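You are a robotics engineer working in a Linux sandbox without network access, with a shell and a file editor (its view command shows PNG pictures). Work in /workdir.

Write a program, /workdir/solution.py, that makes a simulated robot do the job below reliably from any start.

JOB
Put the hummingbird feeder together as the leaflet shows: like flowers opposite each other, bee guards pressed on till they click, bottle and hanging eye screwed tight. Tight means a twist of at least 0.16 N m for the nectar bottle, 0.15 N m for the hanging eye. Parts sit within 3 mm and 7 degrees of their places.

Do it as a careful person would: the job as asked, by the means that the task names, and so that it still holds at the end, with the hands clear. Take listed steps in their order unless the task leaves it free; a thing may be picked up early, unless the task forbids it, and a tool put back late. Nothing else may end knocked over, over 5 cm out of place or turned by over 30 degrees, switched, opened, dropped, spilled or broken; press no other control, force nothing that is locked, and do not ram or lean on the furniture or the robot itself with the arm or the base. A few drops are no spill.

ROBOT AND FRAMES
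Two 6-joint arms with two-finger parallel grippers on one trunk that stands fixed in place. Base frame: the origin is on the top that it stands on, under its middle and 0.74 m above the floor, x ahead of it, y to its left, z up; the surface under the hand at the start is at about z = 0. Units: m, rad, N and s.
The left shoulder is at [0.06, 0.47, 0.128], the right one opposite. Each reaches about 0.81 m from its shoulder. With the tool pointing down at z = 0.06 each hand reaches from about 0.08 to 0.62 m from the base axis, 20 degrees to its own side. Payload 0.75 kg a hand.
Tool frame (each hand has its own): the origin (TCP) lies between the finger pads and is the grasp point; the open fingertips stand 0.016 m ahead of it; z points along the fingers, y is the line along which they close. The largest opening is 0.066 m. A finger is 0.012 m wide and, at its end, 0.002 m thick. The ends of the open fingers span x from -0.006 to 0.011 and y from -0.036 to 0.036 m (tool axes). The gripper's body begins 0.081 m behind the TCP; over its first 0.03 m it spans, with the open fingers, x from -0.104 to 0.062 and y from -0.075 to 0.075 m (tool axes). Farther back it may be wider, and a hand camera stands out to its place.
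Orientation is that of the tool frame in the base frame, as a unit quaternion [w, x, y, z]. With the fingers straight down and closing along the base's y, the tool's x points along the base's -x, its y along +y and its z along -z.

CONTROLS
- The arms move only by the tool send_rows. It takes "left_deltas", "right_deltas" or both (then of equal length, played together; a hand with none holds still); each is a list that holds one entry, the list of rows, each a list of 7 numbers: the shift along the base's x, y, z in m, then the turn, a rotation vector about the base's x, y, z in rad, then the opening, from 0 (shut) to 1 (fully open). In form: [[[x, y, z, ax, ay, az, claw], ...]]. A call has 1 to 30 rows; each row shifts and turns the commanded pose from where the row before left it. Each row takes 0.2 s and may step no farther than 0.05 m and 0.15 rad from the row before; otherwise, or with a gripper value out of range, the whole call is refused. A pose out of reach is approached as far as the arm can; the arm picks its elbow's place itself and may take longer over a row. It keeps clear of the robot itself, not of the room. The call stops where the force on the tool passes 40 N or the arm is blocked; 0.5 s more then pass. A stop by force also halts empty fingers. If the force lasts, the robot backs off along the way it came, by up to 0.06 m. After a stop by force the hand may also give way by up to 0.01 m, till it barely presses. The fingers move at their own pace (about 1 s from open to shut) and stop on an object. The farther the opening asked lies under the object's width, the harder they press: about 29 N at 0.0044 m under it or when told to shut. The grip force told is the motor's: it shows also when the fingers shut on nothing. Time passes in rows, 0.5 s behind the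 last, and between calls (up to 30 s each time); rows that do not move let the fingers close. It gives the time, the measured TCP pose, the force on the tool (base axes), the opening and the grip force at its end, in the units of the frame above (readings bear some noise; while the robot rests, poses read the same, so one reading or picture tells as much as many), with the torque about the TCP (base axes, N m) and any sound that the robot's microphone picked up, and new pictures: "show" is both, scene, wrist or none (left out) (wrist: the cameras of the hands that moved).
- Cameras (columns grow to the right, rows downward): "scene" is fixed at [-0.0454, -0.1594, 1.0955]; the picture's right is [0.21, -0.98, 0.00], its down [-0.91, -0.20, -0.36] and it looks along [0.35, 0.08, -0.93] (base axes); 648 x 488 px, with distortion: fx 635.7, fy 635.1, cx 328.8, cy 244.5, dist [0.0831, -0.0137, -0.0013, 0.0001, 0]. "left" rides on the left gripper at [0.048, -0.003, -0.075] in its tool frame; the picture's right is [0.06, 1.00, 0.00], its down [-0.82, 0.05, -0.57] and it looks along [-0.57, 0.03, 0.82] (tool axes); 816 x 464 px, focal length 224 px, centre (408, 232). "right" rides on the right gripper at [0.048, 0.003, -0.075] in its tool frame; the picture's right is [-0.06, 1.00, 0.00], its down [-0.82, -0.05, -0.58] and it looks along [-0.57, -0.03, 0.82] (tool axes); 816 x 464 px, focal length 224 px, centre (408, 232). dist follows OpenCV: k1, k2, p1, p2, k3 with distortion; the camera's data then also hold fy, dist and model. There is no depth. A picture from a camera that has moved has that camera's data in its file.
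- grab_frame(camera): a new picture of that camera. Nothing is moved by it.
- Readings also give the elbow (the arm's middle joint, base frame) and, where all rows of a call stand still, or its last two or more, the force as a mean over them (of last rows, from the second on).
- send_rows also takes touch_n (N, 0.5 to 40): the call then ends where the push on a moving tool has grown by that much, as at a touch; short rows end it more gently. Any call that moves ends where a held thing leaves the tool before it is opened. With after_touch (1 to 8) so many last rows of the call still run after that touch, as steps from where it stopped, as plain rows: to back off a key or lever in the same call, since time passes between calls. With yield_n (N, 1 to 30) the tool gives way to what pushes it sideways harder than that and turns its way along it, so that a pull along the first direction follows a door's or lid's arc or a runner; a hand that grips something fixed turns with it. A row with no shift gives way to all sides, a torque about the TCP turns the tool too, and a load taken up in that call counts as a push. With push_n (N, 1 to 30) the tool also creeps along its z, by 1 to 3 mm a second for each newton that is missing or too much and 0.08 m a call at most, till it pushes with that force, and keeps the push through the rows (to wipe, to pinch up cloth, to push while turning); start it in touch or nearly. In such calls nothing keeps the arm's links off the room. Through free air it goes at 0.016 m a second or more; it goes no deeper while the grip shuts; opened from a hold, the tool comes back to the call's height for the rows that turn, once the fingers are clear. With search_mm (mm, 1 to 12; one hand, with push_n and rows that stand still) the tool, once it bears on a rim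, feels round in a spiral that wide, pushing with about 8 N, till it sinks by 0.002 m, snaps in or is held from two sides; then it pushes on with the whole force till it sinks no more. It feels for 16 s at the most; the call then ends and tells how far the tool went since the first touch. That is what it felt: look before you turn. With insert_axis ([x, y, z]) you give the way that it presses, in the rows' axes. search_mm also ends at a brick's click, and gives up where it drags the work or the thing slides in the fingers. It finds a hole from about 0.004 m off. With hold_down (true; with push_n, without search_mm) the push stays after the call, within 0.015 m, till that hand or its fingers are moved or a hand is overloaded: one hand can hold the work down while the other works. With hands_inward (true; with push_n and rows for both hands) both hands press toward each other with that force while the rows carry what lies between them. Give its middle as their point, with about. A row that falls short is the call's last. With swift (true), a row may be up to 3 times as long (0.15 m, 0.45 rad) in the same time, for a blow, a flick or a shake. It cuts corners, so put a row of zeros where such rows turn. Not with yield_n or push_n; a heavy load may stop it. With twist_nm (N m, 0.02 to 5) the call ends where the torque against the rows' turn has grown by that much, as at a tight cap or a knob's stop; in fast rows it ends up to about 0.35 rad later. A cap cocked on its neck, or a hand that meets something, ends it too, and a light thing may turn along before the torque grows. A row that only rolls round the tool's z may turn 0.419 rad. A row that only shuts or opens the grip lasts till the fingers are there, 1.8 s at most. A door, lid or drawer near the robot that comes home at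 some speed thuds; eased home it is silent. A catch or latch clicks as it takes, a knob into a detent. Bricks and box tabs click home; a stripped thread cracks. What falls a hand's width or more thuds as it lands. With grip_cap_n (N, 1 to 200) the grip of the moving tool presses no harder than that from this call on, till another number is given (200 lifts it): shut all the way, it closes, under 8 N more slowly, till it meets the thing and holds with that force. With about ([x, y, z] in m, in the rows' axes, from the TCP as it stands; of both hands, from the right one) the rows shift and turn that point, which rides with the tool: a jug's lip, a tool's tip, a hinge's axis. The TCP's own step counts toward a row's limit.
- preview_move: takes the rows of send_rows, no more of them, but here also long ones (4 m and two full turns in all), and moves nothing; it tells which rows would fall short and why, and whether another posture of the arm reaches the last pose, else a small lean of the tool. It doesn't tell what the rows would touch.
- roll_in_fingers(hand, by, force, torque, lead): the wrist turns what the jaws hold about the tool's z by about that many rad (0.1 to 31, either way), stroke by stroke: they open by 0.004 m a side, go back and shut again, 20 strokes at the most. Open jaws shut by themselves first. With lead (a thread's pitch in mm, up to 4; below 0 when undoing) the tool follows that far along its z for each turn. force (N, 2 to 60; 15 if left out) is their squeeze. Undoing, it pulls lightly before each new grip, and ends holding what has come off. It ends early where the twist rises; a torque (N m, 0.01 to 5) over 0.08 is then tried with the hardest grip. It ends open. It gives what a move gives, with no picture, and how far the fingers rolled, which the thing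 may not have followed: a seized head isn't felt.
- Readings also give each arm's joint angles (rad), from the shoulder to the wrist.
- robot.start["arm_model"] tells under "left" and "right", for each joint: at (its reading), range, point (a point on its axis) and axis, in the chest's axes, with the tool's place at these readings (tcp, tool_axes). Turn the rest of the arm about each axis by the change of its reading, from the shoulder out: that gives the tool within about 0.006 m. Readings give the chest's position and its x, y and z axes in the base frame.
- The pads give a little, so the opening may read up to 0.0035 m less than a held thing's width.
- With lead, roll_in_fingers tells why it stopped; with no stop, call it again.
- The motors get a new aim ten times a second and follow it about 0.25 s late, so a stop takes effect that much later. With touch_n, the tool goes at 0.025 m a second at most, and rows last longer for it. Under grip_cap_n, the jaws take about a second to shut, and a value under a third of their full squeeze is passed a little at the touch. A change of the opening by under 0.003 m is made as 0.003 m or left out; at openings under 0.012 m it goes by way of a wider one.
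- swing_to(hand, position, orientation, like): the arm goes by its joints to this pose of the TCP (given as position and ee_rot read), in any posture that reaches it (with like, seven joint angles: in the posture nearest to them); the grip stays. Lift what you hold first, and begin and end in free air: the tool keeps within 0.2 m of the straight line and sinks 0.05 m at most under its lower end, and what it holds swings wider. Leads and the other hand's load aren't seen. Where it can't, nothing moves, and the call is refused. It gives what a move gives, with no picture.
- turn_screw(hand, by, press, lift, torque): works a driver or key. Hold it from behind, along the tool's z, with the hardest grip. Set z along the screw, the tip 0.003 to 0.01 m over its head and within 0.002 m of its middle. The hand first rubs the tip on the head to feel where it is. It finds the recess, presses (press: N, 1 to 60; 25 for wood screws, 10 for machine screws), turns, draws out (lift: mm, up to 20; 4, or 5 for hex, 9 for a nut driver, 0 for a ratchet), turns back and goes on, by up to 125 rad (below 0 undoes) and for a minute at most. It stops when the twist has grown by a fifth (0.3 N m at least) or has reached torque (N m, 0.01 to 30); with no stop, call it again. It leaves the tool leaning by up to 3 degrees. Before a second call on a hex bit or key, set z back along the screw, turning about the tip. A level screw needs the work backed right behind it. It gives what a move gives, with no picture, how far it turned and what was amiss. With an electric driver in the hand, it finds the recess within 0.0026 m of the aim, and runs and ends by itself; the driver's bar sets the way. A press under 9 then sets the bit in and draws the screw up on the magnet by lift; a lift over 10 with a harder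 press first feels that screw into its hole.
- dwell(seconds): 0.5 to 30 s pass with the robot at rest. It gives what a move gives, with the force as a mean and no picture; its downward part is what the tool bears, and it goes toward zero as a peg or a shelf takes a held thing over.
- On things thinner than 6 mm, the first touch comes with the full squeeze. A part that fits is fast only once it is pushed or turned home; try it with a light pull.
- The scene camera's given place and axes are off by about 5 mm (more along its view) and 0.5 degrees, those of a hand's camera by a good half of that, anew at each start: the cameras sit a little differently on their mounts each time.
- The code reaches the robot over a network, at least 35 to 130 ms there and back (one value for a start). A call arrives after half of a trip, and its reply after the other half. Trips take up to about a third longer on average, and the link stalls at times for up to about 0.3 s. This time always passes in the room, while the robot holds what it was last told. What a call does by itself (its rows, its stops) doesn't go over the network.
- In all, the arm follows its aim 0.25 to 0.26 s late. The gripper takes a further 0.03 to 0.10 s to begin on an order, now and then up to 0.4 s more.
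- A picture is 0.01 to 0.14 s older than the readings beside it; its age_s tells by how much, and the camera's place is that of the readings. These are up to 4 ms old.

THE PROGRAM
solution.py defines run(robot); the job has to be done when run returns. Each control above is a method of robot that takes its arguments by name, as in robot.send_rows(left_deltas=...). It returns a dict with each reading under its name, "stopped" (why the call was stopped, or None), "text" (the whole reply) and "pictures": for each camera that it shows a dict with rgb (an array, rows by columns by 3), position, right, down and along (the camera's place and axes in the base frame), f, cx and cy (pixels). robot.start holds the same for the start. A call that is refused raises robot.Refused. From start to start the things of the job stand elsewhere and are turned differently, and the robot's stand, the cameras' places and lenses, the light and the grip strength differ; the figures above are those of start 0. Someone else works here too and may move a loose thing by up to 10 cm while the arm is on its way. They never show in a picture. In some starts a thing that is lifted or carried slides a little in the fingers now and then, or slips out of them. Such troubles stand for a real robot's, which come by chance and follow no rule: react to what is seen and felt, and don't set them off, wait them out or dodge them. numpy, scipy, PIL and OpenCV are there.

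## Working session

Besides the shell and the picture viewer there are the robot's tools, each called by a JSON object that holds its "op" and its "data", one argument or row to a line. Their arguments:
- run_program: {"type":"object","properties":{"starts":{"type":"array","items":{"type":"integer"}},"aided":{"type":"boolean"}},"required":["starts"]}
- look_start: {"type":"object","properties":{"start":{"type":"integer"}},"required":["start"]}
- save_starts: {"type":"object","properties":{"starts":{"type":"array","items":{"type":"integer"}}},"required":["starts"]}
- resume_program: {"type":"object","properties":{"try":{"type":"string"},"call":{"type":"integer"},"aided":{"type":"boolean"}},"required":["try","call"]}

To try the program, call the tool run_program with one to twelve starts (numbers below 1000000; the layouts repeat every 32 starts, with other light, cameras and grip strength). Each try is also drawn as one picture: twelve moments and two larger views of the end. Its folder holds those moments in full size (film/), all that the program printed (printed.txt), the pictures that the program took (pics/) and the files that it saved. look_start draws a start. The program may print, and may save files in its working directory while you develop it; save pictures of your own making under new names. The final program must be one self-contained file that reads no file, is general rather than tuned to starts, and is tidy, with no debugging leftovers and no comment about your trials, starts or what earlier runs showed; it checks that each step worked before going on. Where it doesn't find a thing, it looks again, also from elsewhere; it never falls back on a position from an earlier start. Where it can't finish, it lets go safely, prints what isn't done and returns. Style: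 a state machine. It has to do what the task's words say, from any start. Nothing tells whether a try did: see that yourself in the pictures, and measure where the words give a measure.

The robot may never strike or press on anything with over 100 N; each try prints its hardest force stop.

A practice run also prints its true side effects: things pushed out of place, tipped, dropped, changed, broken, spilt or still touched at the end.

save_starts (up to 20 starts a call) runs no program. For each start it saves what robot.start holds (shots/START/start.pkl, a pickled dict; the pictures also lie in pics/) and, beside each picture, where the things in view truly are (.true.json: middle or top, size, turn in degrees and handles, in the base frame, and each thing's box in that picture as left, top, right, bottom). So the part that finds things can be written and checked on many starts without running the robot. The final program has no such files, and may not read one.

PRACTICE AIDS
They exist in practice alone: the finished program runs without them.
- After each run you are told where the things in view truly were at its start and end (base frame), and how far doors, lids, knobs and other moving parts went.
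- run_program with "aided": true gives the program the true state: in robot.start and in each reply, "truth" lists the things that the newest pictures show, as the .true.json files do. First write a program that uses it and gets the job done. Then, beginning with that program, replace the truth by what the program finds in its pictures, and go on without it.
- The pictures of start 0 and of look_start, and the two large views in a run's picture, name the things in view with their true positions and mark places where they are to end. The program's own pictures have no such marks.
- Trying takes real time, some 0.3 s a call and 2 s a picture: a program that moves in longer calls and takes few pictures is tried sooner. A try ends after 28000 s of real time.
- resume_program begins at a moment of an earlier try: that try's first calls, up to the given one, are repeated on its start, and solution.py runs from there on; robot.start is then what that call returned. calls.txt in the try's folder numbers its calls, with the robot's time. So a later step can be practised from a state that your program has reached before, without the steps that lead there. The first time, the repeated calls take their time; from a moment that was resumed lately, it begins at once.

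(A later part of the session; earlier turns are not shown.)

{"op": "run_program", "data": {
  "starts": [257,258,259,260,261,262,263,264,265,266,267,268],
  "aided": false
}}

```text
start 257: the program ran to its end; ended at 1051 s after 646 calls; force stops 0; side effects: none; picture: runs/039_start257/film.png
truly, at the start (base frame, m): feeder base middle [0.32, 0.0, 0.028], turned -90.0 degrees; perch ring middle [0.279, 0.307, 0.006], turned 16.0 degrees; white flower middle [0.189, 0.063, 0.006], turned -92.0 degrees; pink flower middle [0.434, -0.003, 0.006], turned -87.0 degrees; white flower middle [0.289, -0.239, 0.006], turned -82.0 degrees; pink flower middle [0.462, -0.368, 0.006], turned 122.0 degrees; ant moat middle [0.391, -0.327, 0.009], turned 92.0 degrees; bee guard middle [0.463, -0.283, 0.007], turned 41.0 degrees; bee guard middle [0.425, -0.055, 0.007], turned -99.0 degrees; bee guard middle [0.164, -0.135, 0.007], turned -56.0 degrees; bee guard middle [0.177, -0.055, 0.007], turned -160.0 degrees; nectar bottle middle [0.155, -0.335, 0.029], turned 155.0 degrees; hanging eye middle [0.346, -0.113, 0.008], turned -90.0 degrees; bottle holder middle [0.435, -0.19, 0.009], turned -90.0 degrees; leaflet middle [0.625, -0.02, 0.133], turned -90.0 degrees
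truly, at the end (base frame, m): feeder base middle [0.313, -0.115, 0.028], turned -118.0 degrees; perch ring middle [0.314, -0.116, 0.018], turned -163.0 degrees; white flower middle [0.263, -0.132, 0.04], turned -141.0 degrees; pink flower middle [0.298, -0.066, 0.04], turned -128.0 degrees; white flower middle [0.363, -0.1, 0.04], turned -145.0 degrees; pink flower middle [0.33, -0.167, 0.04], turned -90.0 degrees; ant moat middle [0.313, -0.116, 0.165], turned -89.0 degrees; bee guard middle [0.298, -0.065, 0.054], turned 155.0 degrees; bee guard middle [0.263, -0.131, 0.054], turned -127.0 degrees; bee guard middle [0.364, -0.1, 0.054], turned -40.0 degrees; bee guard middle [0.329, -0.166, 0.054], turned 127.0 degrees; nectar bottle middle [0.313, -0.115, 0.105], turned -6.0 degrees; hanging eye middle [0.313, -0.115, 0.19], turned 158.0 degrees; bottle holder middle [0.435, -0.19, 0.009], turned -90.0 degrees
The feeder is put together.

start 258: the program ran to its end; ended at 1090 s after 700 calls; force stops 1, the hardest at 40 N; side effects: none; picture: runs/039_start258/film.png
truly, at the start (base frame, m): feeder base middle [0.27, 0.05, 0.028], turned -90.0 degrees; perch ring middle [0.326, 0.274, 0.006], turned -106.0 degrees; white flower middle [0.114, -0.044, 0.006], turned 45.0 degrees; pink flower middle [0.408, -0.349, 0.006], turned -161.0 degrees; white flower middle [0.479, -0.193, 0.006], turned 121.0 degrees; pink flower middle [0.198, -0.214, 0.006], turned -83.0 degrees; bee guard middle [0.206, -0.12, 0.007], turned 98.0 degrees; bee guard middle [0.156, -0.165, 0.007], turned -45.0 degrees; bee guard middle [0.249, -0.152, 0.007], turned 45.0 degrees; bee guard middle [0.126, -0.122, 0.007], turned -77.0 degrees; nectar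 bottle middle [0.352, -0.194, 0.029], turned 135.0 degrees; hanging eye middle [0.397, 0.037, 0.008], turned -154.0 degrees; bottle holder middle [0.385, -0.14, 0.009], turned -90.0 degrees; leaflet middle [0.585, 0.091, 0.133], turned -89.0 degrees
truly, at the end (base frame, m): feeder base middle [0.471, -0.403, 0.028], turned -137.0 degrees; perch ring middle [0.471, -0.402, 0.018], turned 132.0 degrees; white flower middle [0.472, -0.35, 0.04], turned 177.0 degrees; pink flower middle [0.417, -0.401, 0.04], turned -113.0 degrees; white flower middle [0.468, -0.455, 0.04], turned 146.0 degrees; pink flower middle [0.523, -0.403, 0.04], turned 124.0 degrees; ant moat middle [0.47, -0.402, 0.165], turned -4.0 degrees; bee guard middle [0.418, -0.401, 0.054], turned -61.0 degrees; bee guard middle [0.524, -0.405, 0.054], turned -48.0 degrees; bee guard middle [0.469, -0.456, 0.054], turned -30.0 degrees; bee guard middle [0.472, -0.35, 0.054], turned 24.0 degrees; nectar bottle middle [0.471, -0.403, 0.105], turned -68.0 degrees; hanging eye middle [0.471, -0.403, 0.19], turned 88.0 degrees; bottle holder middle [0.385, -0.14, 0.009], turned -90.0 degrees
The feeder is put together.

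start 259: the program ran to its end; ended at 1154 s after 670 calls; force stops 2, the hardest at 40 N; side effects: none; picture: runs/039_start259/film.png
truly, at the start (base frame, m): feeder base middle [0.262, -0.038, 0.028], turned 84.0 degrees; perch ring middle [0.123, 0.201, 0.006], turned -166.0 degrees; white flower middle [0.159, -0.228, 0.006], turned -76.0 degrees; pink flower middle [0.344, -0.382, 0.006], turned -97.0 degrees; white flower middle [0.246, -0.253, 0.006], turned 80.0 degrees; pink flower middle [0.251, -0.425, 0.006], turned -172.0 degrees; ant moat middle [0.423, -0.421, 0.009], turned -88.0 degrees; bee guard middle [0.008, -0.261, 0.007], turned -98.0 degrees; bee guard middle [0.245, -0.482, 0.007], turned 123.0 degrees; bee guard middle [0.374, -0.138, 0.007], turned 55.0 degrees; nectar bottle middle [0.368, -0.287, 0.076], turned -78.0 degrees; hanging eye middle [0.34, 0.158, 0.008], turned 52.0 degrees; bottle holder middle [0.368, -0.287, 0.009], turned -78.0 degrees
truly, at the end (base frame, m): feeder base middle [0.249, -0.083, 0.028], turned 62.0 degrees; perch ring middle [0.249, -0.084, 0.018], turned -26.0 degrees; white flower middle [0.299, -0.068, 0.04], turned -113.0 degrees; pink flower middle [0.266, -0.134, 0.04], turned -50.0 degrees; white flower middle [0.198, -0.099, 0.04], turned 163.0 degrees; pink flower middle [0.233, -0.034, 0.04], turned -93.0 degrees; ant moat middle [0.249, -0.084, 0.165], turned 101.0 degrees; bee guard middle [0.234, -0.033, 0.054], turned -97.0 degrees; bee guard middle [0.198, -0.099, 0.054], turned 153.0 degrees; bee guard middle [0.3, -0.068, 0.054], turned 138.0 degrees; bee guard middle [0.265, -0.134, 0.054], turned 12.0 degrees; nectar bottle middle [0.249, -0.083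, 0.105], turned 105.0 degrees; hanging eye middle [0.249, -0.083, 0.19], turned 174.0 degrees; bottle holder middle [0.368, -0.287, 0.009], turned -78.0 degrees
GUARDS: the bee guard is not where it was
EYE: the left arm was stopped: out of reach
The feeder is put together.

start 260: the program ran to its end; ended at 1038 s after 607 calls; force stops 0; side effects: none; picture: runs/039_start260/film.png
truly, at the start (base frame, m): feeder base middle [0.228, -0.002, 0.028], turned 73.0 degrees; perch ring middle [0.238, 0.302, 0.006], turned 68.0 degrees; white flower middle [0.196, -0.173, 0.006], turned -153.0 degrees; pink flower middle [0.62, -0.304, 0.006], turned -9.0 degrees; white flower middle [0.376, -0.049, 0.006], turned -47.0 degrees; pink flower middle [0.403, 0.108, 0.006], turned 132.0 degrees; ant moat middle [0.356, -0.301, 0.009], turned -92.0 degrees; bee guard middle [0.351, -0.121, 0.007], turned -126.0 degrees; bee guard middle [0.436, -0.11, 0.007], turned 51.0 degrees; bee guard middle [0.238, -0.355, 0.007], turned -25.0 degrees; bee guard middle [0.341, -0.36, 0.007], turned 44.0 degrees; nectar bottle middle [0.095, -0.215, 0.029], turned 86.0 degrees; hanging eye middle [0.286, -0.195, 0.008], turned -51.0 degrees; bottle holder middle [0.435, -0.19, 0.009], turned -90.0 degrees
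truly, at the end (base frame, m): feeder base middle [0.486, -0.401, 0.028], turned 49.0 degrees; perch ring middle [0.486, -0.401, 0.018], turned -130.0 degrees; white flower middle [0.491, -0.455, 0.04], turned -35.0 degrees; pink flower middle [0.538, -0.397, 0.04], turned 97.0 degrees; white flower middle [0.481, -0.349, 0.04], turned -142.0 degrees; pink flower middle [0.433, -0.405, 0.04], turned 121.0 degrees; ant moat middle [0.485, -0.402, 0.165], turned 109.0 degrees; bee guard middle [0.49, -0.454, 0.054], turned 144.0 degrees; bee guard middle [0.433, -0.405, 0.054], turned 1.0 degrees; bee guard middle [0.539, -0.398, 0.054], turned -52.0 degrees; bee guard middle [0.483, -0.349, 0.054], turned 87.0 degrees; nectar bottle middle [0.486, -0.401, 0.105], turned -51.0 degrees; hanging eye middle [0.486, -0.401, 0.19], turned -150.0 degrees; bottle holder middle [0.435, -0.19, 0.009], turned -90.0 degrees
MOAT: the bottle is not where it was
The feeder is put together.

start 261: the program ran to its end; ended at 928 s after 574 calls; force stops 0; side effects: none; picture: runs/039_start261/film.png
truly, at the start (base frame, m): feeder base middle [0.312, 0.07, 0.028], turned -89.0 degrees; perch ring middle [0.36, 0.307, 0.006], turned -23.0 degrees; white flower middle [0.162, 0.05, 0.006], turned -71.0 degrees; pink flower middle [0.146, -0.084, 0.006], turned 121.0 degrees; white flower middle [0.409, -0.053, 0.006], turned 84.0 degrees; pink flower middle [0.199, -0.196, 0.006], turned -92.0 degrees; ant moat middle [0.391, -0.383, 0.009], turned 145.0 degrees; bee guard middle [0.252, -0.035, 0.007], turned -17.0 degrees; bee guard middle [0.383, -0.287, 0.007], turned -37.0 degrees; bee guard middle [0.513, -0.224, 0.007], turned -16.0 degrees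; bee guard middle [0.325, -0.04, 0.007], turned 34.0 degrees; nectar bottle middle [0.277, -0.1, 0.029], turned -180.0 degrees; hanging eye middle [0.45, 0.047, 0.008], turned 139.0 degrees; leaflet middle [0.631, 0.031, 0.133], turned -89.0 degrees; bottle holder middle [0.435, -0.14, 0.009], turned -90.0 degrees
truly, at the end (base frame, m): feeder base middle [0.46, -0.412, 0.028], turned -98.0 degrees; perch ring middle [0.46, -0.412, 0.018], turned -98.0 degrees; white flower middle [0.428, -0.369, 0.04], turned 114.0 degrees; pink flower middle [0.417, -0.444, 0.04], turned -161.0 degrees; white flower middle [0.491, -0.455, 0.04], turned -146.0 degrees; pink flower middle [0.503, -0.38, 0.04], turned 13.0 degrees; ant moat middle [0.46, -0.412, 0.165], turned -80.0 degrees; bee guard middle [0.492, -0.454, 0.054], turned -163.0 degrees; bee guard middle [0.502, -0.38, 0.054], turned -5.0 degrees; bee guard middle [0.418, -0.444, 0.054], turned 34.0 degrees; bee guard middle [0.428, -0.37, 0.054], turned 152.0 degrees; nectar bottle middle [0.46, -0.412, 0.105], turned -46.0 degrees; hanging eye middle [0.46, -0.412, 0.19], turned 132.0 degrees; bottle holder middle [0.435, -0.14, 0.009], turned -90.0 degrees
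The feeder is put together.

start 262: the program ran to its end; ended at 1084 s after 617 calls; force stops 0; side effects: none; picture: runs/039_start262/film.png
truly, at the start (base frame, m): feeder base middle [0.243, -0.053, 0.028], turned 110.0 degrees; perch ring middle [0.374, 0.291, 0.006], turned -71.0 degrees; white flower middle [0.449, -0.088, 0.006], turned -32.0 degrees; pink flower middle [0.256, -0.358, 0.006], turned 165.0 degrees; white flower middle [0.434, -0.325, 0.006], turned 63.0 degrees; pink flower middle [0.258, -0.468, 0.006], turned -93.0 degrees; ant moat middle [0.436, -0.434, 0.009], turned -65.0 degrees; bee guard middle [0.262, -0.413, 0.007], turned -156.0 degrees; bee guard middle [0.5, -0.158, 0.007], turned 90.0 degrees; bee guard middle [0.208, -0.365, 0.007], turned -41.0 degrees; bee guard middle [0.153, -0.241, 0.007], turned 84.0 degrees; nectar bottle middle [0.279, -0.231, 0.029], turned -30.0 degrees; hanging eye middle [0.415, 0.079, 0.008], turned 36.0 degrees; bottle holder middle [0.435, -0.24, 0.009], turned -90.0 degrees
truly, at the end (base frame, m): feeder base middle [0.246, -0.054, 0.028], turned 52.0 degrees; perch ring middle [0.245, -0.054, 0.018], turned 98.0 degrees; white flower middle [0.252, -0.107, 0.04], turned -36.0 degrees; pink flower middle [0.193, -0.062, 0.04], turned -88.0 degrees; white flower middle [0.24, -0.002, 0.04], turned 7.0 degrees; pink flower middle [0.298, -0.049, 0.04], turned -79.0 degrees; ant moat middle [0.245, -0.055, 0.165], turned 160.0 degrees; bee guard middle [0.252, -0.107, 0.054], turned 107.0 degrees; bee guard middle [0.193, -0.061, 0.054], turned 50.0 degrees; bee guard middle [0.298, -0.048, 0.054], turned -64.0 degrees; bee guard middle [0.24, -0.002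, 0.054], turned 123.0 degrees; nectar bottle middle [0.246, -0.054, 0.105], turned -32.0 degrees; hanging eye middle [0.246, -0.054, 0.19], turned -101.0 degrees; bottle holder middle [0.435, -0.24, 0.009], turned -90.0 degrees
RING: the perch ring is not where it was
The feeder is put together.

start 263: the program ran to its end; ended at 940 s after 578 calls; force stops 0; side effects: none; picture: runs/039_start263/film.png
truly, at the start (base frame, m): feeder base middle [0.187, -0.019, 0.028], turned 73.0 degrees; perch ring middle [0.194, 0.284, 0.006], turned 74.0 degrees; white flower middle [0.283, -0.158, 0.006], turned -127.0 degrees; pink flower middle [0.269, -0.241, 0.006], turned -84.0 degrees; white flower middle [0.394, -0.029, 0.006], turned -22.0 degrees; pink flower middle [0.431, -0.317, 0.006], turned 166.0 degrees; ant moat middle [0.42, -0.46, 0.009], turned 129.0 degrees; bee guard middle [0.303, -0.498, 0.007], turned -87.0 degrees; bee guard middle [0.212, -0.352, 0.007], turned -72.0 degrees; bee guard middle [0.267, -0.36, 0.007], turned -130.0 degrees; bee guard middle [0.044, -0.129, 0.007], turned -106.0 degrees; nectar bottle middle [0.039, -0.219, 0.029], turned -170.0 degrees; hanging eye middle [0.409, 0.094, 0.008], turned 9.0 degrees; bottle holder middle [0.385, -0.24, 0.009], turned -90.0 degrees
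truly, at the end (base frame, m): feeder base middle [0.183, -0.068, 0.028], turned 63.0 degrees; perch ring middle [0.184, -0.068, 0.018], turned -117.0 degrees; white flower middle [0.134, -0.084, 0.04], turned -36.0 degrees; pink flower middle [0.167, -0.018, 0.04], turned -129.0 degrees; white flower middle [0.234, -0.05, 0.04], turned 78.0 degrees; pink flower middle [0.201, -0.118, 0.04], turned -18.0 degrees; ant moat middle [0.184, -0.068, 0.165], turned -41.0 degrees; bee guard middle [0.233, -0.051, 0.054], turned -57.0 degrees; bee guard middle [0.199, -0.118, 0.054], turned 173.0 degrees; bee guard middle [0.133, -0.084, 0.054], turned 45.0 degrees; bee guard middle [0.167, -0.017, 0.054], turned -57.0 degrees; nectar bottle middle [0.183, -0.068, 0.105], turned 10.0 degrees; hanging eye middle [0.183, -0.068, 0.19], turned 20.0 degrees; bottle holder middle [0.385, -0.24, 0.009], turned -90.0 degrees
The feeder is put together.

start 264: the program ran to its end; ended at 1073 s after 652 calls; force stops 1, the hardest at 40 N; side effects: none; picture: runs/039_start264/film.png
truly, at the start (base frame, m): feeder base middle [0.332, -0.009, 0.028], turned -89.0 degrees; perch ring middle [0.396, 0.254, 0.006], turned 173.0 degrees; white flower middle [0.481, 0.021, 0.006], turned -32.0 degrees; pink flower middle [0.273, -0.218, 0.006], turned -69.0 degrees; white flower middle [0.142, -0.057, 0.006], turned -27.0 degrees; pink flower middle [0.39, -0.401, 0.006], turned -174.0 degrees; ant moat middle [0.285, -0.389, 0.009], turned -5.0 degrees; bee guard middle [0.18, 0.017, 0.007], turned 90.0 degrees; bee guard middle [0.122, -0.11, 0.007], turned -179.0 degrees; bee guard middle [0.252, -0.277, 0.007], turned 19.0 degrees; bee guard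 middle [0.474, -0.352, 0.007], turned -34.0 degrees; nectar bottle middle [0.498, -0.264, 0.029], turned -152.0 degrees; hanging eye middle [0.452, -0.079, 0.008], turned -51.0 degrees; bottle holder middle [0.435, -0.19, 0.009], turned -90.0 degrees; leaflet middle [0.619, 0.0, 0.133], turned -90.0 degrees
truly, at the end (base frame, m): feeder base middle [0.271, -0.078, 0.028], turned 122.0 degrees; perch ring middle [0.272, -0.079, 0.018], turned 32.0 degrees; white flower middle [0.221, -0.067, 0.04], turned -63.0 degrees; pink flower middle [0.259, -0.129, 0.04], turned 95.0 degrees; white flower middle [0.322, -0.09, 0.04], turned 154.0 degrees; pink flower middle [0.284, -0.025, 0.04], turned 101.0 degrees; ant moat middle [0.272, -0.079, 0.165], turned -109.0 degrees; bee guard middle [0.283, -0.026, 0.054], turned -159.0 degrees; bee guard middle [0.259, -0.13, 0.054], turned 76.0 degrees; bee guard middle [0.323, -0.09, 0.054], turned 7.0 degrees; bee guard middle [0.22, -0.066, 0.054], turned 29.0 degrees; nectar bottle middle [0.271, -0.078, 0.105], turned -133.0 degrees; hanging eye middle [0.271, -0.078, 0.19], turned -7.0 degrees; bottle holder middle [0.435, -0.19, 0.009], turned -90.0 degrees
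FLOWERS: the base is not where it was
The feeder is put together.

start 265: the program ran to its end; ended at 1027 s after 632 calls; force stops 0; side effects: none; picture: runs/039_start265/film.png
truly, at the start (base frame, m): feeder base middle [0.214, -0.017, 0.028], turned -103.0 degrees; perch ring middle [0.312, 0.245, 0.006], turned -77.0 degrees; white flower middle [0.573, -0.254, 0.006], turned -49.0 degrees; pink flower middle [0.273, -0.401, 0.006], turned 13.0 degrees; white flower middle [0.226, -0.292, 0.006], turned -110.0 degrees; pink flower middle [0.181, -0.208, 0.006], turned 174.0 degrees; ant moat middle [0.443, -0.289, 0.009], turned -85.0 degrees; bee guard middle [0.455, 0.087, 0.007], turned -90.0 degrees; bee guard middle [0.349, -0.017, 0.007], turned -93.0 degrees; bee guard middle [0.373, -0.389, 0.007], turned 60.0 degrees; bee guard middle [0.227, -0.362, 0.007], turned -12.0 degrees; nectar bottle middle [0.429, -0.119, 0.029], turned -31.0 degrees; hanging eye middle [0.348, 0.047, 0.008], turned 171.0 degrees; bottle holder middle [0.435, -0.19, 0.009], turned -90.0 degrees
truly, at the end (base frame, m): feeder base middle [0.204, -0.067, 0.028], turned -119.0 degrees; perch ring middle [0.204, -0.067, 0.018], turned 16.0 degrees; white flower middle [0.219, -0.117, 0.04], turned -25.0 degrees; pink flower middle [0.255, -0.051, 0.04], turned -2.0 degrees; white flower middle [0.189, -0.016, 0.04], turned -52.0 degrees; pink flower middle [0.152, -0.082, 0.04], turned -110.0 degrees; ant moat middle [0.204, -0.067, 0.165], turned -171.0 degrees; bee guard middle [0.153, -0.081, 0.054], turned 89.0 degrees; bee guard middle [0.218, -0.118, 0.054], turned -84.0 degrees; bee guard middle [0.189, -0.016, 0.054], turned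 168.0 degrees; bee guard middle [0.255, -0.052, 0.054], turned -29.0 degrees; nectar bottle middle [0.204, -0.067, 0.105], turned 17.0 degrees; hanging eye middle [0.204, -0.067, 0.19], turned -2.0 degrees; bottle holder middle [0.435, -0.19, 0.009], turned -90.0 degrees
EYE: the left arm was stopped: stopped in row 8 (left hand): the held thing left the tool; the commanded pose is now the measured one
The feeder is put together.

start 266: the program ran to its end; ended at 1053 s after 641 calls; force stops 1, the hardest at 40 N; side effects: none; picture: runs/039_start266/film.png
truly, at the start (base frame, m): feeder base middle [0.327, 0.033, 0.028], turned -85.0 degrees; perch ring middle [0.294, 0.301, 0.006], turned -5.0 degrees; white flower middle [0.127, -0.115, 0.006], turned -28.0 degrees; pink flower middle [0.479, 0.01, 0.006], turned 76.0 degrees; white flower middle [0.148, -0.248, 0.006], turned 57.0 degrees; pink flower middle [0.215, -0.101, 0.006], turned 85.0 degrees; ant moat middle [0.575, -0.279, 0.009], turned -132.0 degrees; bee guard middle [0.23, -0.188, 0.007], turned -160.0 degrees; bee guard middle [0.291, -0.202, 0.007], turned 29.0 degrees; bee guard middle [0.353, -0.16, 0.007], turned 118.0 degrees; bee guard middle [0.3, -0.288, 0.007], turned -113.0 degrees; nectar bottle middle [0.18, 0.01, 0.029], turned -90.0 degrees; hanging eye middle [0.47, 0.335, 0.008], turned 161.0 degrees; bottle holder middle [0.435, -0.19, 0.009], turned -90.0 degrees; leaflet middle [0.623, 0.082, 0.133], turned -88.0 degrees
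truly, at the end (base frame, m): feeder base middle [0.432, -0.354, 0.028], turned -170.0 degrees; perch ring middle [0.432, -0.355, 0.018], turned -168.0 degrees; white flower middle [0.388, -0.326, 0.04], turned -77.0 degrees; pink flower middle [0.402, -0.397, 0.04], turned 98.0 degrees; white flower middle [0.476, -0.385, 0.04], turned -49.0 degrees; pink flower middle [0.462, -0.311, 0.04], turned 37.0 degrees; ant moat middle [0.431, -0.355, 0.165], turned 138.0 degrees; bee guard middle [0.475, -0.385, 0.054], turned 162.0 degrees; bee guard middle [0.462, -0.311, 0.054], turned 81.0 degrees; bee guard middle [0.401, -0.398, 0.054], turned 5.0 degrees; bee guard middle [0.388, -0.324, 0.054], turned 34.0 degrees; nectar bottle middle [0.432, -0.354, 0.105], turned -110.0 degrees; hanging eye middle [0.432, -0.354, 0.19], turned 52.0 degrees; bottle holder middle [0.435, -0.19, 0.009], turned -90.0 degrees
RING: the perch ring is not where it was
FLOWERS: the base is not where it was
The feeder is put together.

start 267: the program ran to its end; ended at 1004 s after 611 calls; force stops 0; side effects: none; picture: runs/039_start267/film.png
truly, at the start (base frame, m): feeder base middle [0.196, -0.032, 0.028], turned -87.0 degrees; perch ring middle [0.221, 0.224, 0.006], turned 54.0 degrees; white flower middle [0.371, 0.031, 0.006], turned -47.0 degrees; pink flower middle [0.406, 0.172, 0.006], turned 144.0 degrees; white flower middle [0.256, -0.449, 0.006], turned 151.0 degrees; pink flower middle [0.497, -0.35, 0.006], turned -92.0 degrees; ant moat middle [0.352, -0.334, 0.009], turned 87.0 degrees; bee guard middle [0.344, -0.517, 0.007], turned -166.0 degrees; bee guard middle [0.423, -0.113, 0.007], turned 72.0 degrees; bee guard middle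 [0.151, -0.277, 0.007], turned -46.0 degrees; bee guard middle [0.188, -0.212, 0.007], turned -172.0 degrees; nectar bottle middle [0.274, -0.283, 0.029], turned -86.0 degrees; hanging eye middle [0.352, -0.094, 0.008], turned -153.0 degrees; bottle holder middle [0.385, -0.24, 0.009], turned -90.0 degrees; leaflet middle [0.569, -0.05, 0.133], turned -90.0 degrees
truly, at the end (base frame, m): feeder base middle [0.201, -0.046, 0.028], turned -112.0 degrees; perch ring middle [0.201, -0.046, 0.018], turned -112.0 degrees; white flower middle [0.152, -0.068, 0.04], turned -124.0 degrees; pink flower middle [0.223, -0.095, 0.04], turned -14.0 degrees; white flower middle [0.248, -0.025, 0.04], turned -177.0 degrees; pink flower middle [0.18, 0.003, 0.04], turned 140.0 degrees; ant moat middle [0.2, -0.045, 0.165], turned -69.0 degrees; bee guard middle [0.18, 0.003, 0.054], turned -58.0 degrees; bee guard middle [0.152, -0.067, 0.054], turned -15.0 degrees; bee guard middle [0.249, -0.026, 0.054], turned -86.0 degrees; bee guard middle [0.221, -0.095, 0.054], turned 125.0 degrees; nectar bottle middle [0.201, -0.046, 0.105], turned 2.0 degrees; hanging eye middle [0.201, -0.046, 0.19], turned 27.0 degrees; bottle holder middle [0.385, -0.24, 0.009], turned -90.0 degrees
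The feeder is put together.

start 268: the program ran to its end; ended at 1084 s after 633 calls; force stops 0; side effects: none; picture: runs/039_start268/film.png
truly, at the start (base frame, m): feeder base middle [0.232, 0.013, 0.028], turned 57.0 degrees; perch ring middle [0.353, 0.331, 0.006], turned -106.0 degrees; white flower middle [0.041, -0.119, 0.006], turned 162.0 degrees; pink flower middle [0.408, 0.006, 0.006], turned 17.0 degrees; white flower middle [0.429, -0.373, 0.006], turned 126.0 degrees; pink flower middle [0.214, -0.13, 0.006], turned 16.0 degrees; ant moat middle [0.089, -0.333, 0.009], turned -91.0 degrees; bee guard middle [0.434, -0.311, 0.007], turned 111.0 degrees; bee guard middle [0.459, 0.014, 0.007], turned 60.0 degrees; bee guard middle [0.23, -0.35, 0.007], turned 123.0 degrees; bee guard middle [0.408, -0.112, 0.007], turned 18.0 degrees; nectar bottle middle [0.318, -0.263, 0.029], turned -21.0 degrees; hanging eye middle [0.436, 0.105, 0.008], turned -25.0 degrees; bottle holder middle [0.435, -0.19, 0.009], turned -90.0 degrees; leaflet middle [0.636, -0.005, 0.133], turned -90.0 degrees
truly, at the end (base frame, m): feeder base middle [0.2, -0.083, 0.028], turned 24.0 degrees; perch ring middle [0.199, -0.083, 0.018], turned -66.0 degrees; white flower middle [0.219, -0.035, 0.04], turned -87.0 degrees; pink flower middle [0.151, -0.065, 0.04], turned -35.0 degrees; white flower middle [0.18, -0.133, 0.04], turned -114.0 degrees; pink flower middle [0.249, -0.103, 0.04], turned -111.0 degrees; ant moat middle [0.2, -0.083, 0.165], turned 63.0 degrees; bee guard middle [0.219, -0.033, 0.054], turned -177.0 degrees; bee guard middle [0.15, -0.064, 0.054], turned -3.0 degrees; bee guard middle [0.249, -0.102, 0.054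], turned 74.0 degrees; bee guard middle [0.181, -0.132, 0.054], turned 19.0 degrees; nectar bottle middle [0.2, -0.083, 0.105], turned -12.0 degrees; hanging eye middle [0.2, -0.083, 0.19], turned 22.0 degrees; bottle holder middle [0.435, -0.19, 0.009], turned -90.0 degrees
GUARDS: the bee guard is not where it was
The feeder is put together.
```

```bash
cd /workdir && md5sum solution.py tmp/final_039.py; grep -n "truth\|open(\|pickle\|imwrite\|TODO" solution.py; grep -n "^import\|^from" solution.py | tr '\n' ';'; echo; python3 - <<'E'
from PIL import Image, ImageDraw
W,H=440,332
out=Image.new('RGB',(4*W,3*H))
for i,s in enumerate(range(257,269)):
    im=Image.open(f'/workdir/runs/039_start{s}/film.png').convert('RGB')
    t=im.crop((54,600,586,1000)).resize((W,H)); ImageDraw.Draw(t).text((4,4),str(s),fill=(255,255,255)); out.paste(t,(i%4*W,i//4*H))
out.save('/workdir/tmp/a.png')
E
```

```text
b3bdbd84205e8092e8136b5cc9750b5a  solution.py
b3bdbd84205e8092e8136b5cc9750b5a  tmp/final_039.py
7:import collections;8:import contextlib;9:import copy;10:import enum;11:import itertools;12:import math;14:import cv2;15:import numpy as np;16:from scipy import ndimage;17:from scipy.optimize import least_squares;18:from scipy.spatial.transform import Rotation;
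```

View /workdir/tmp/a.png

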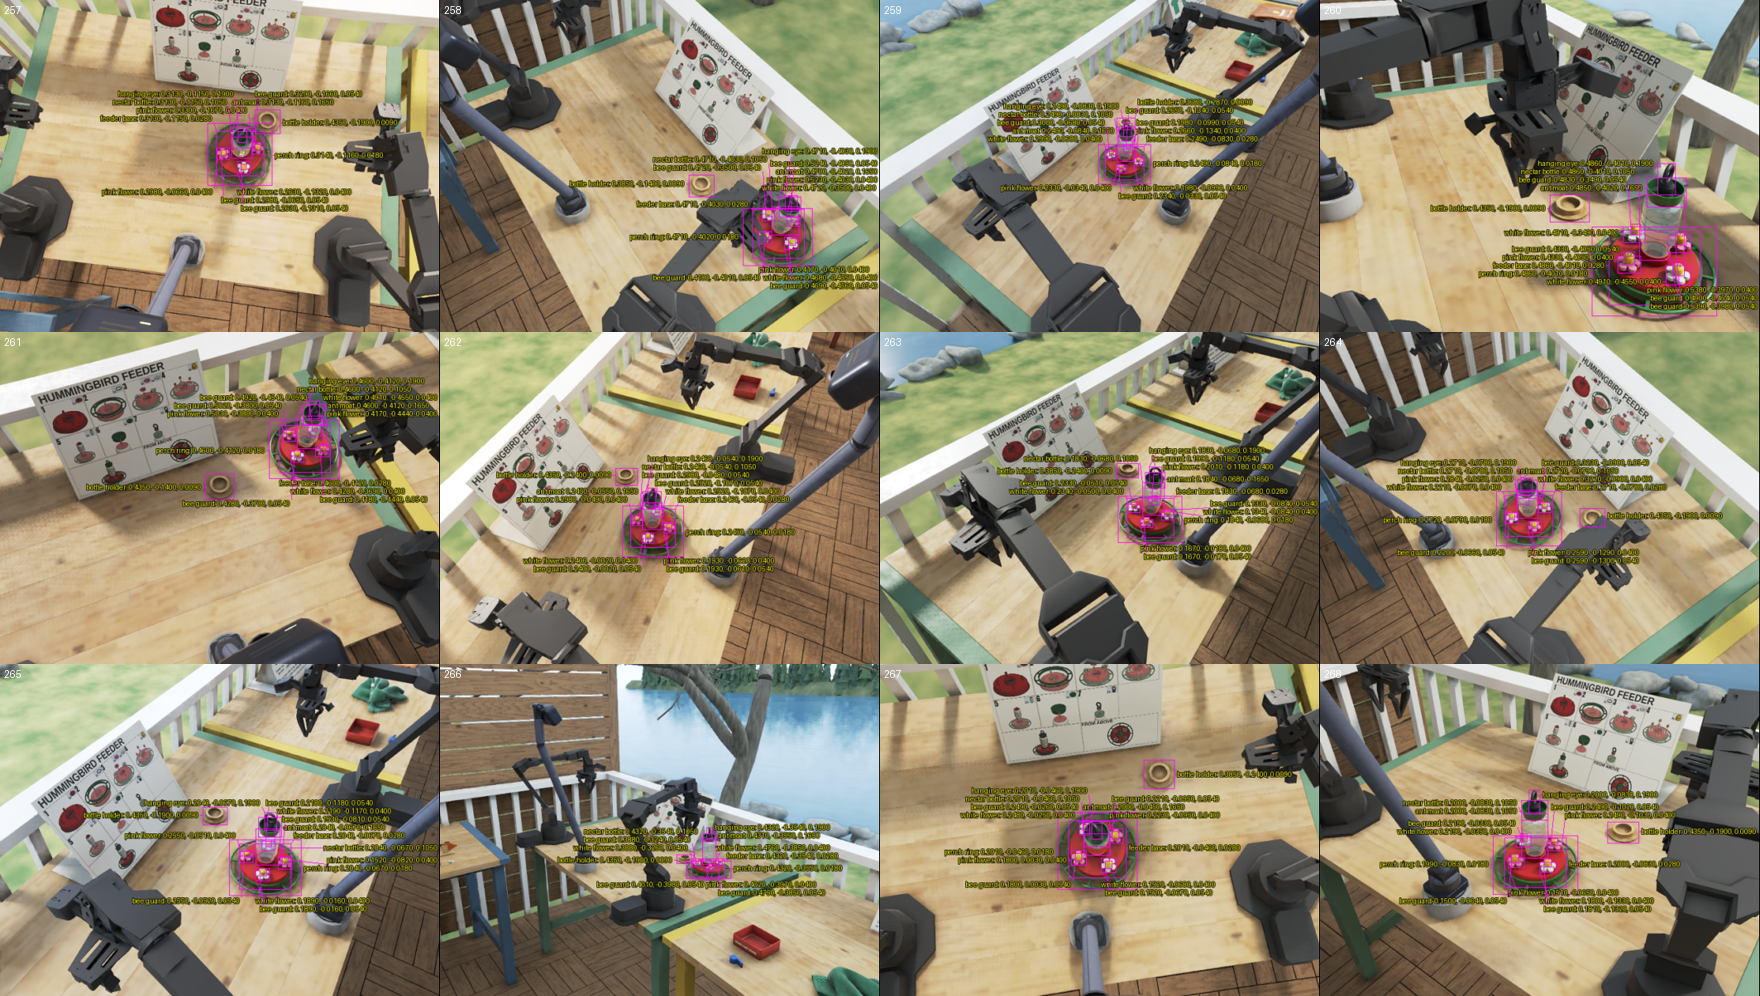

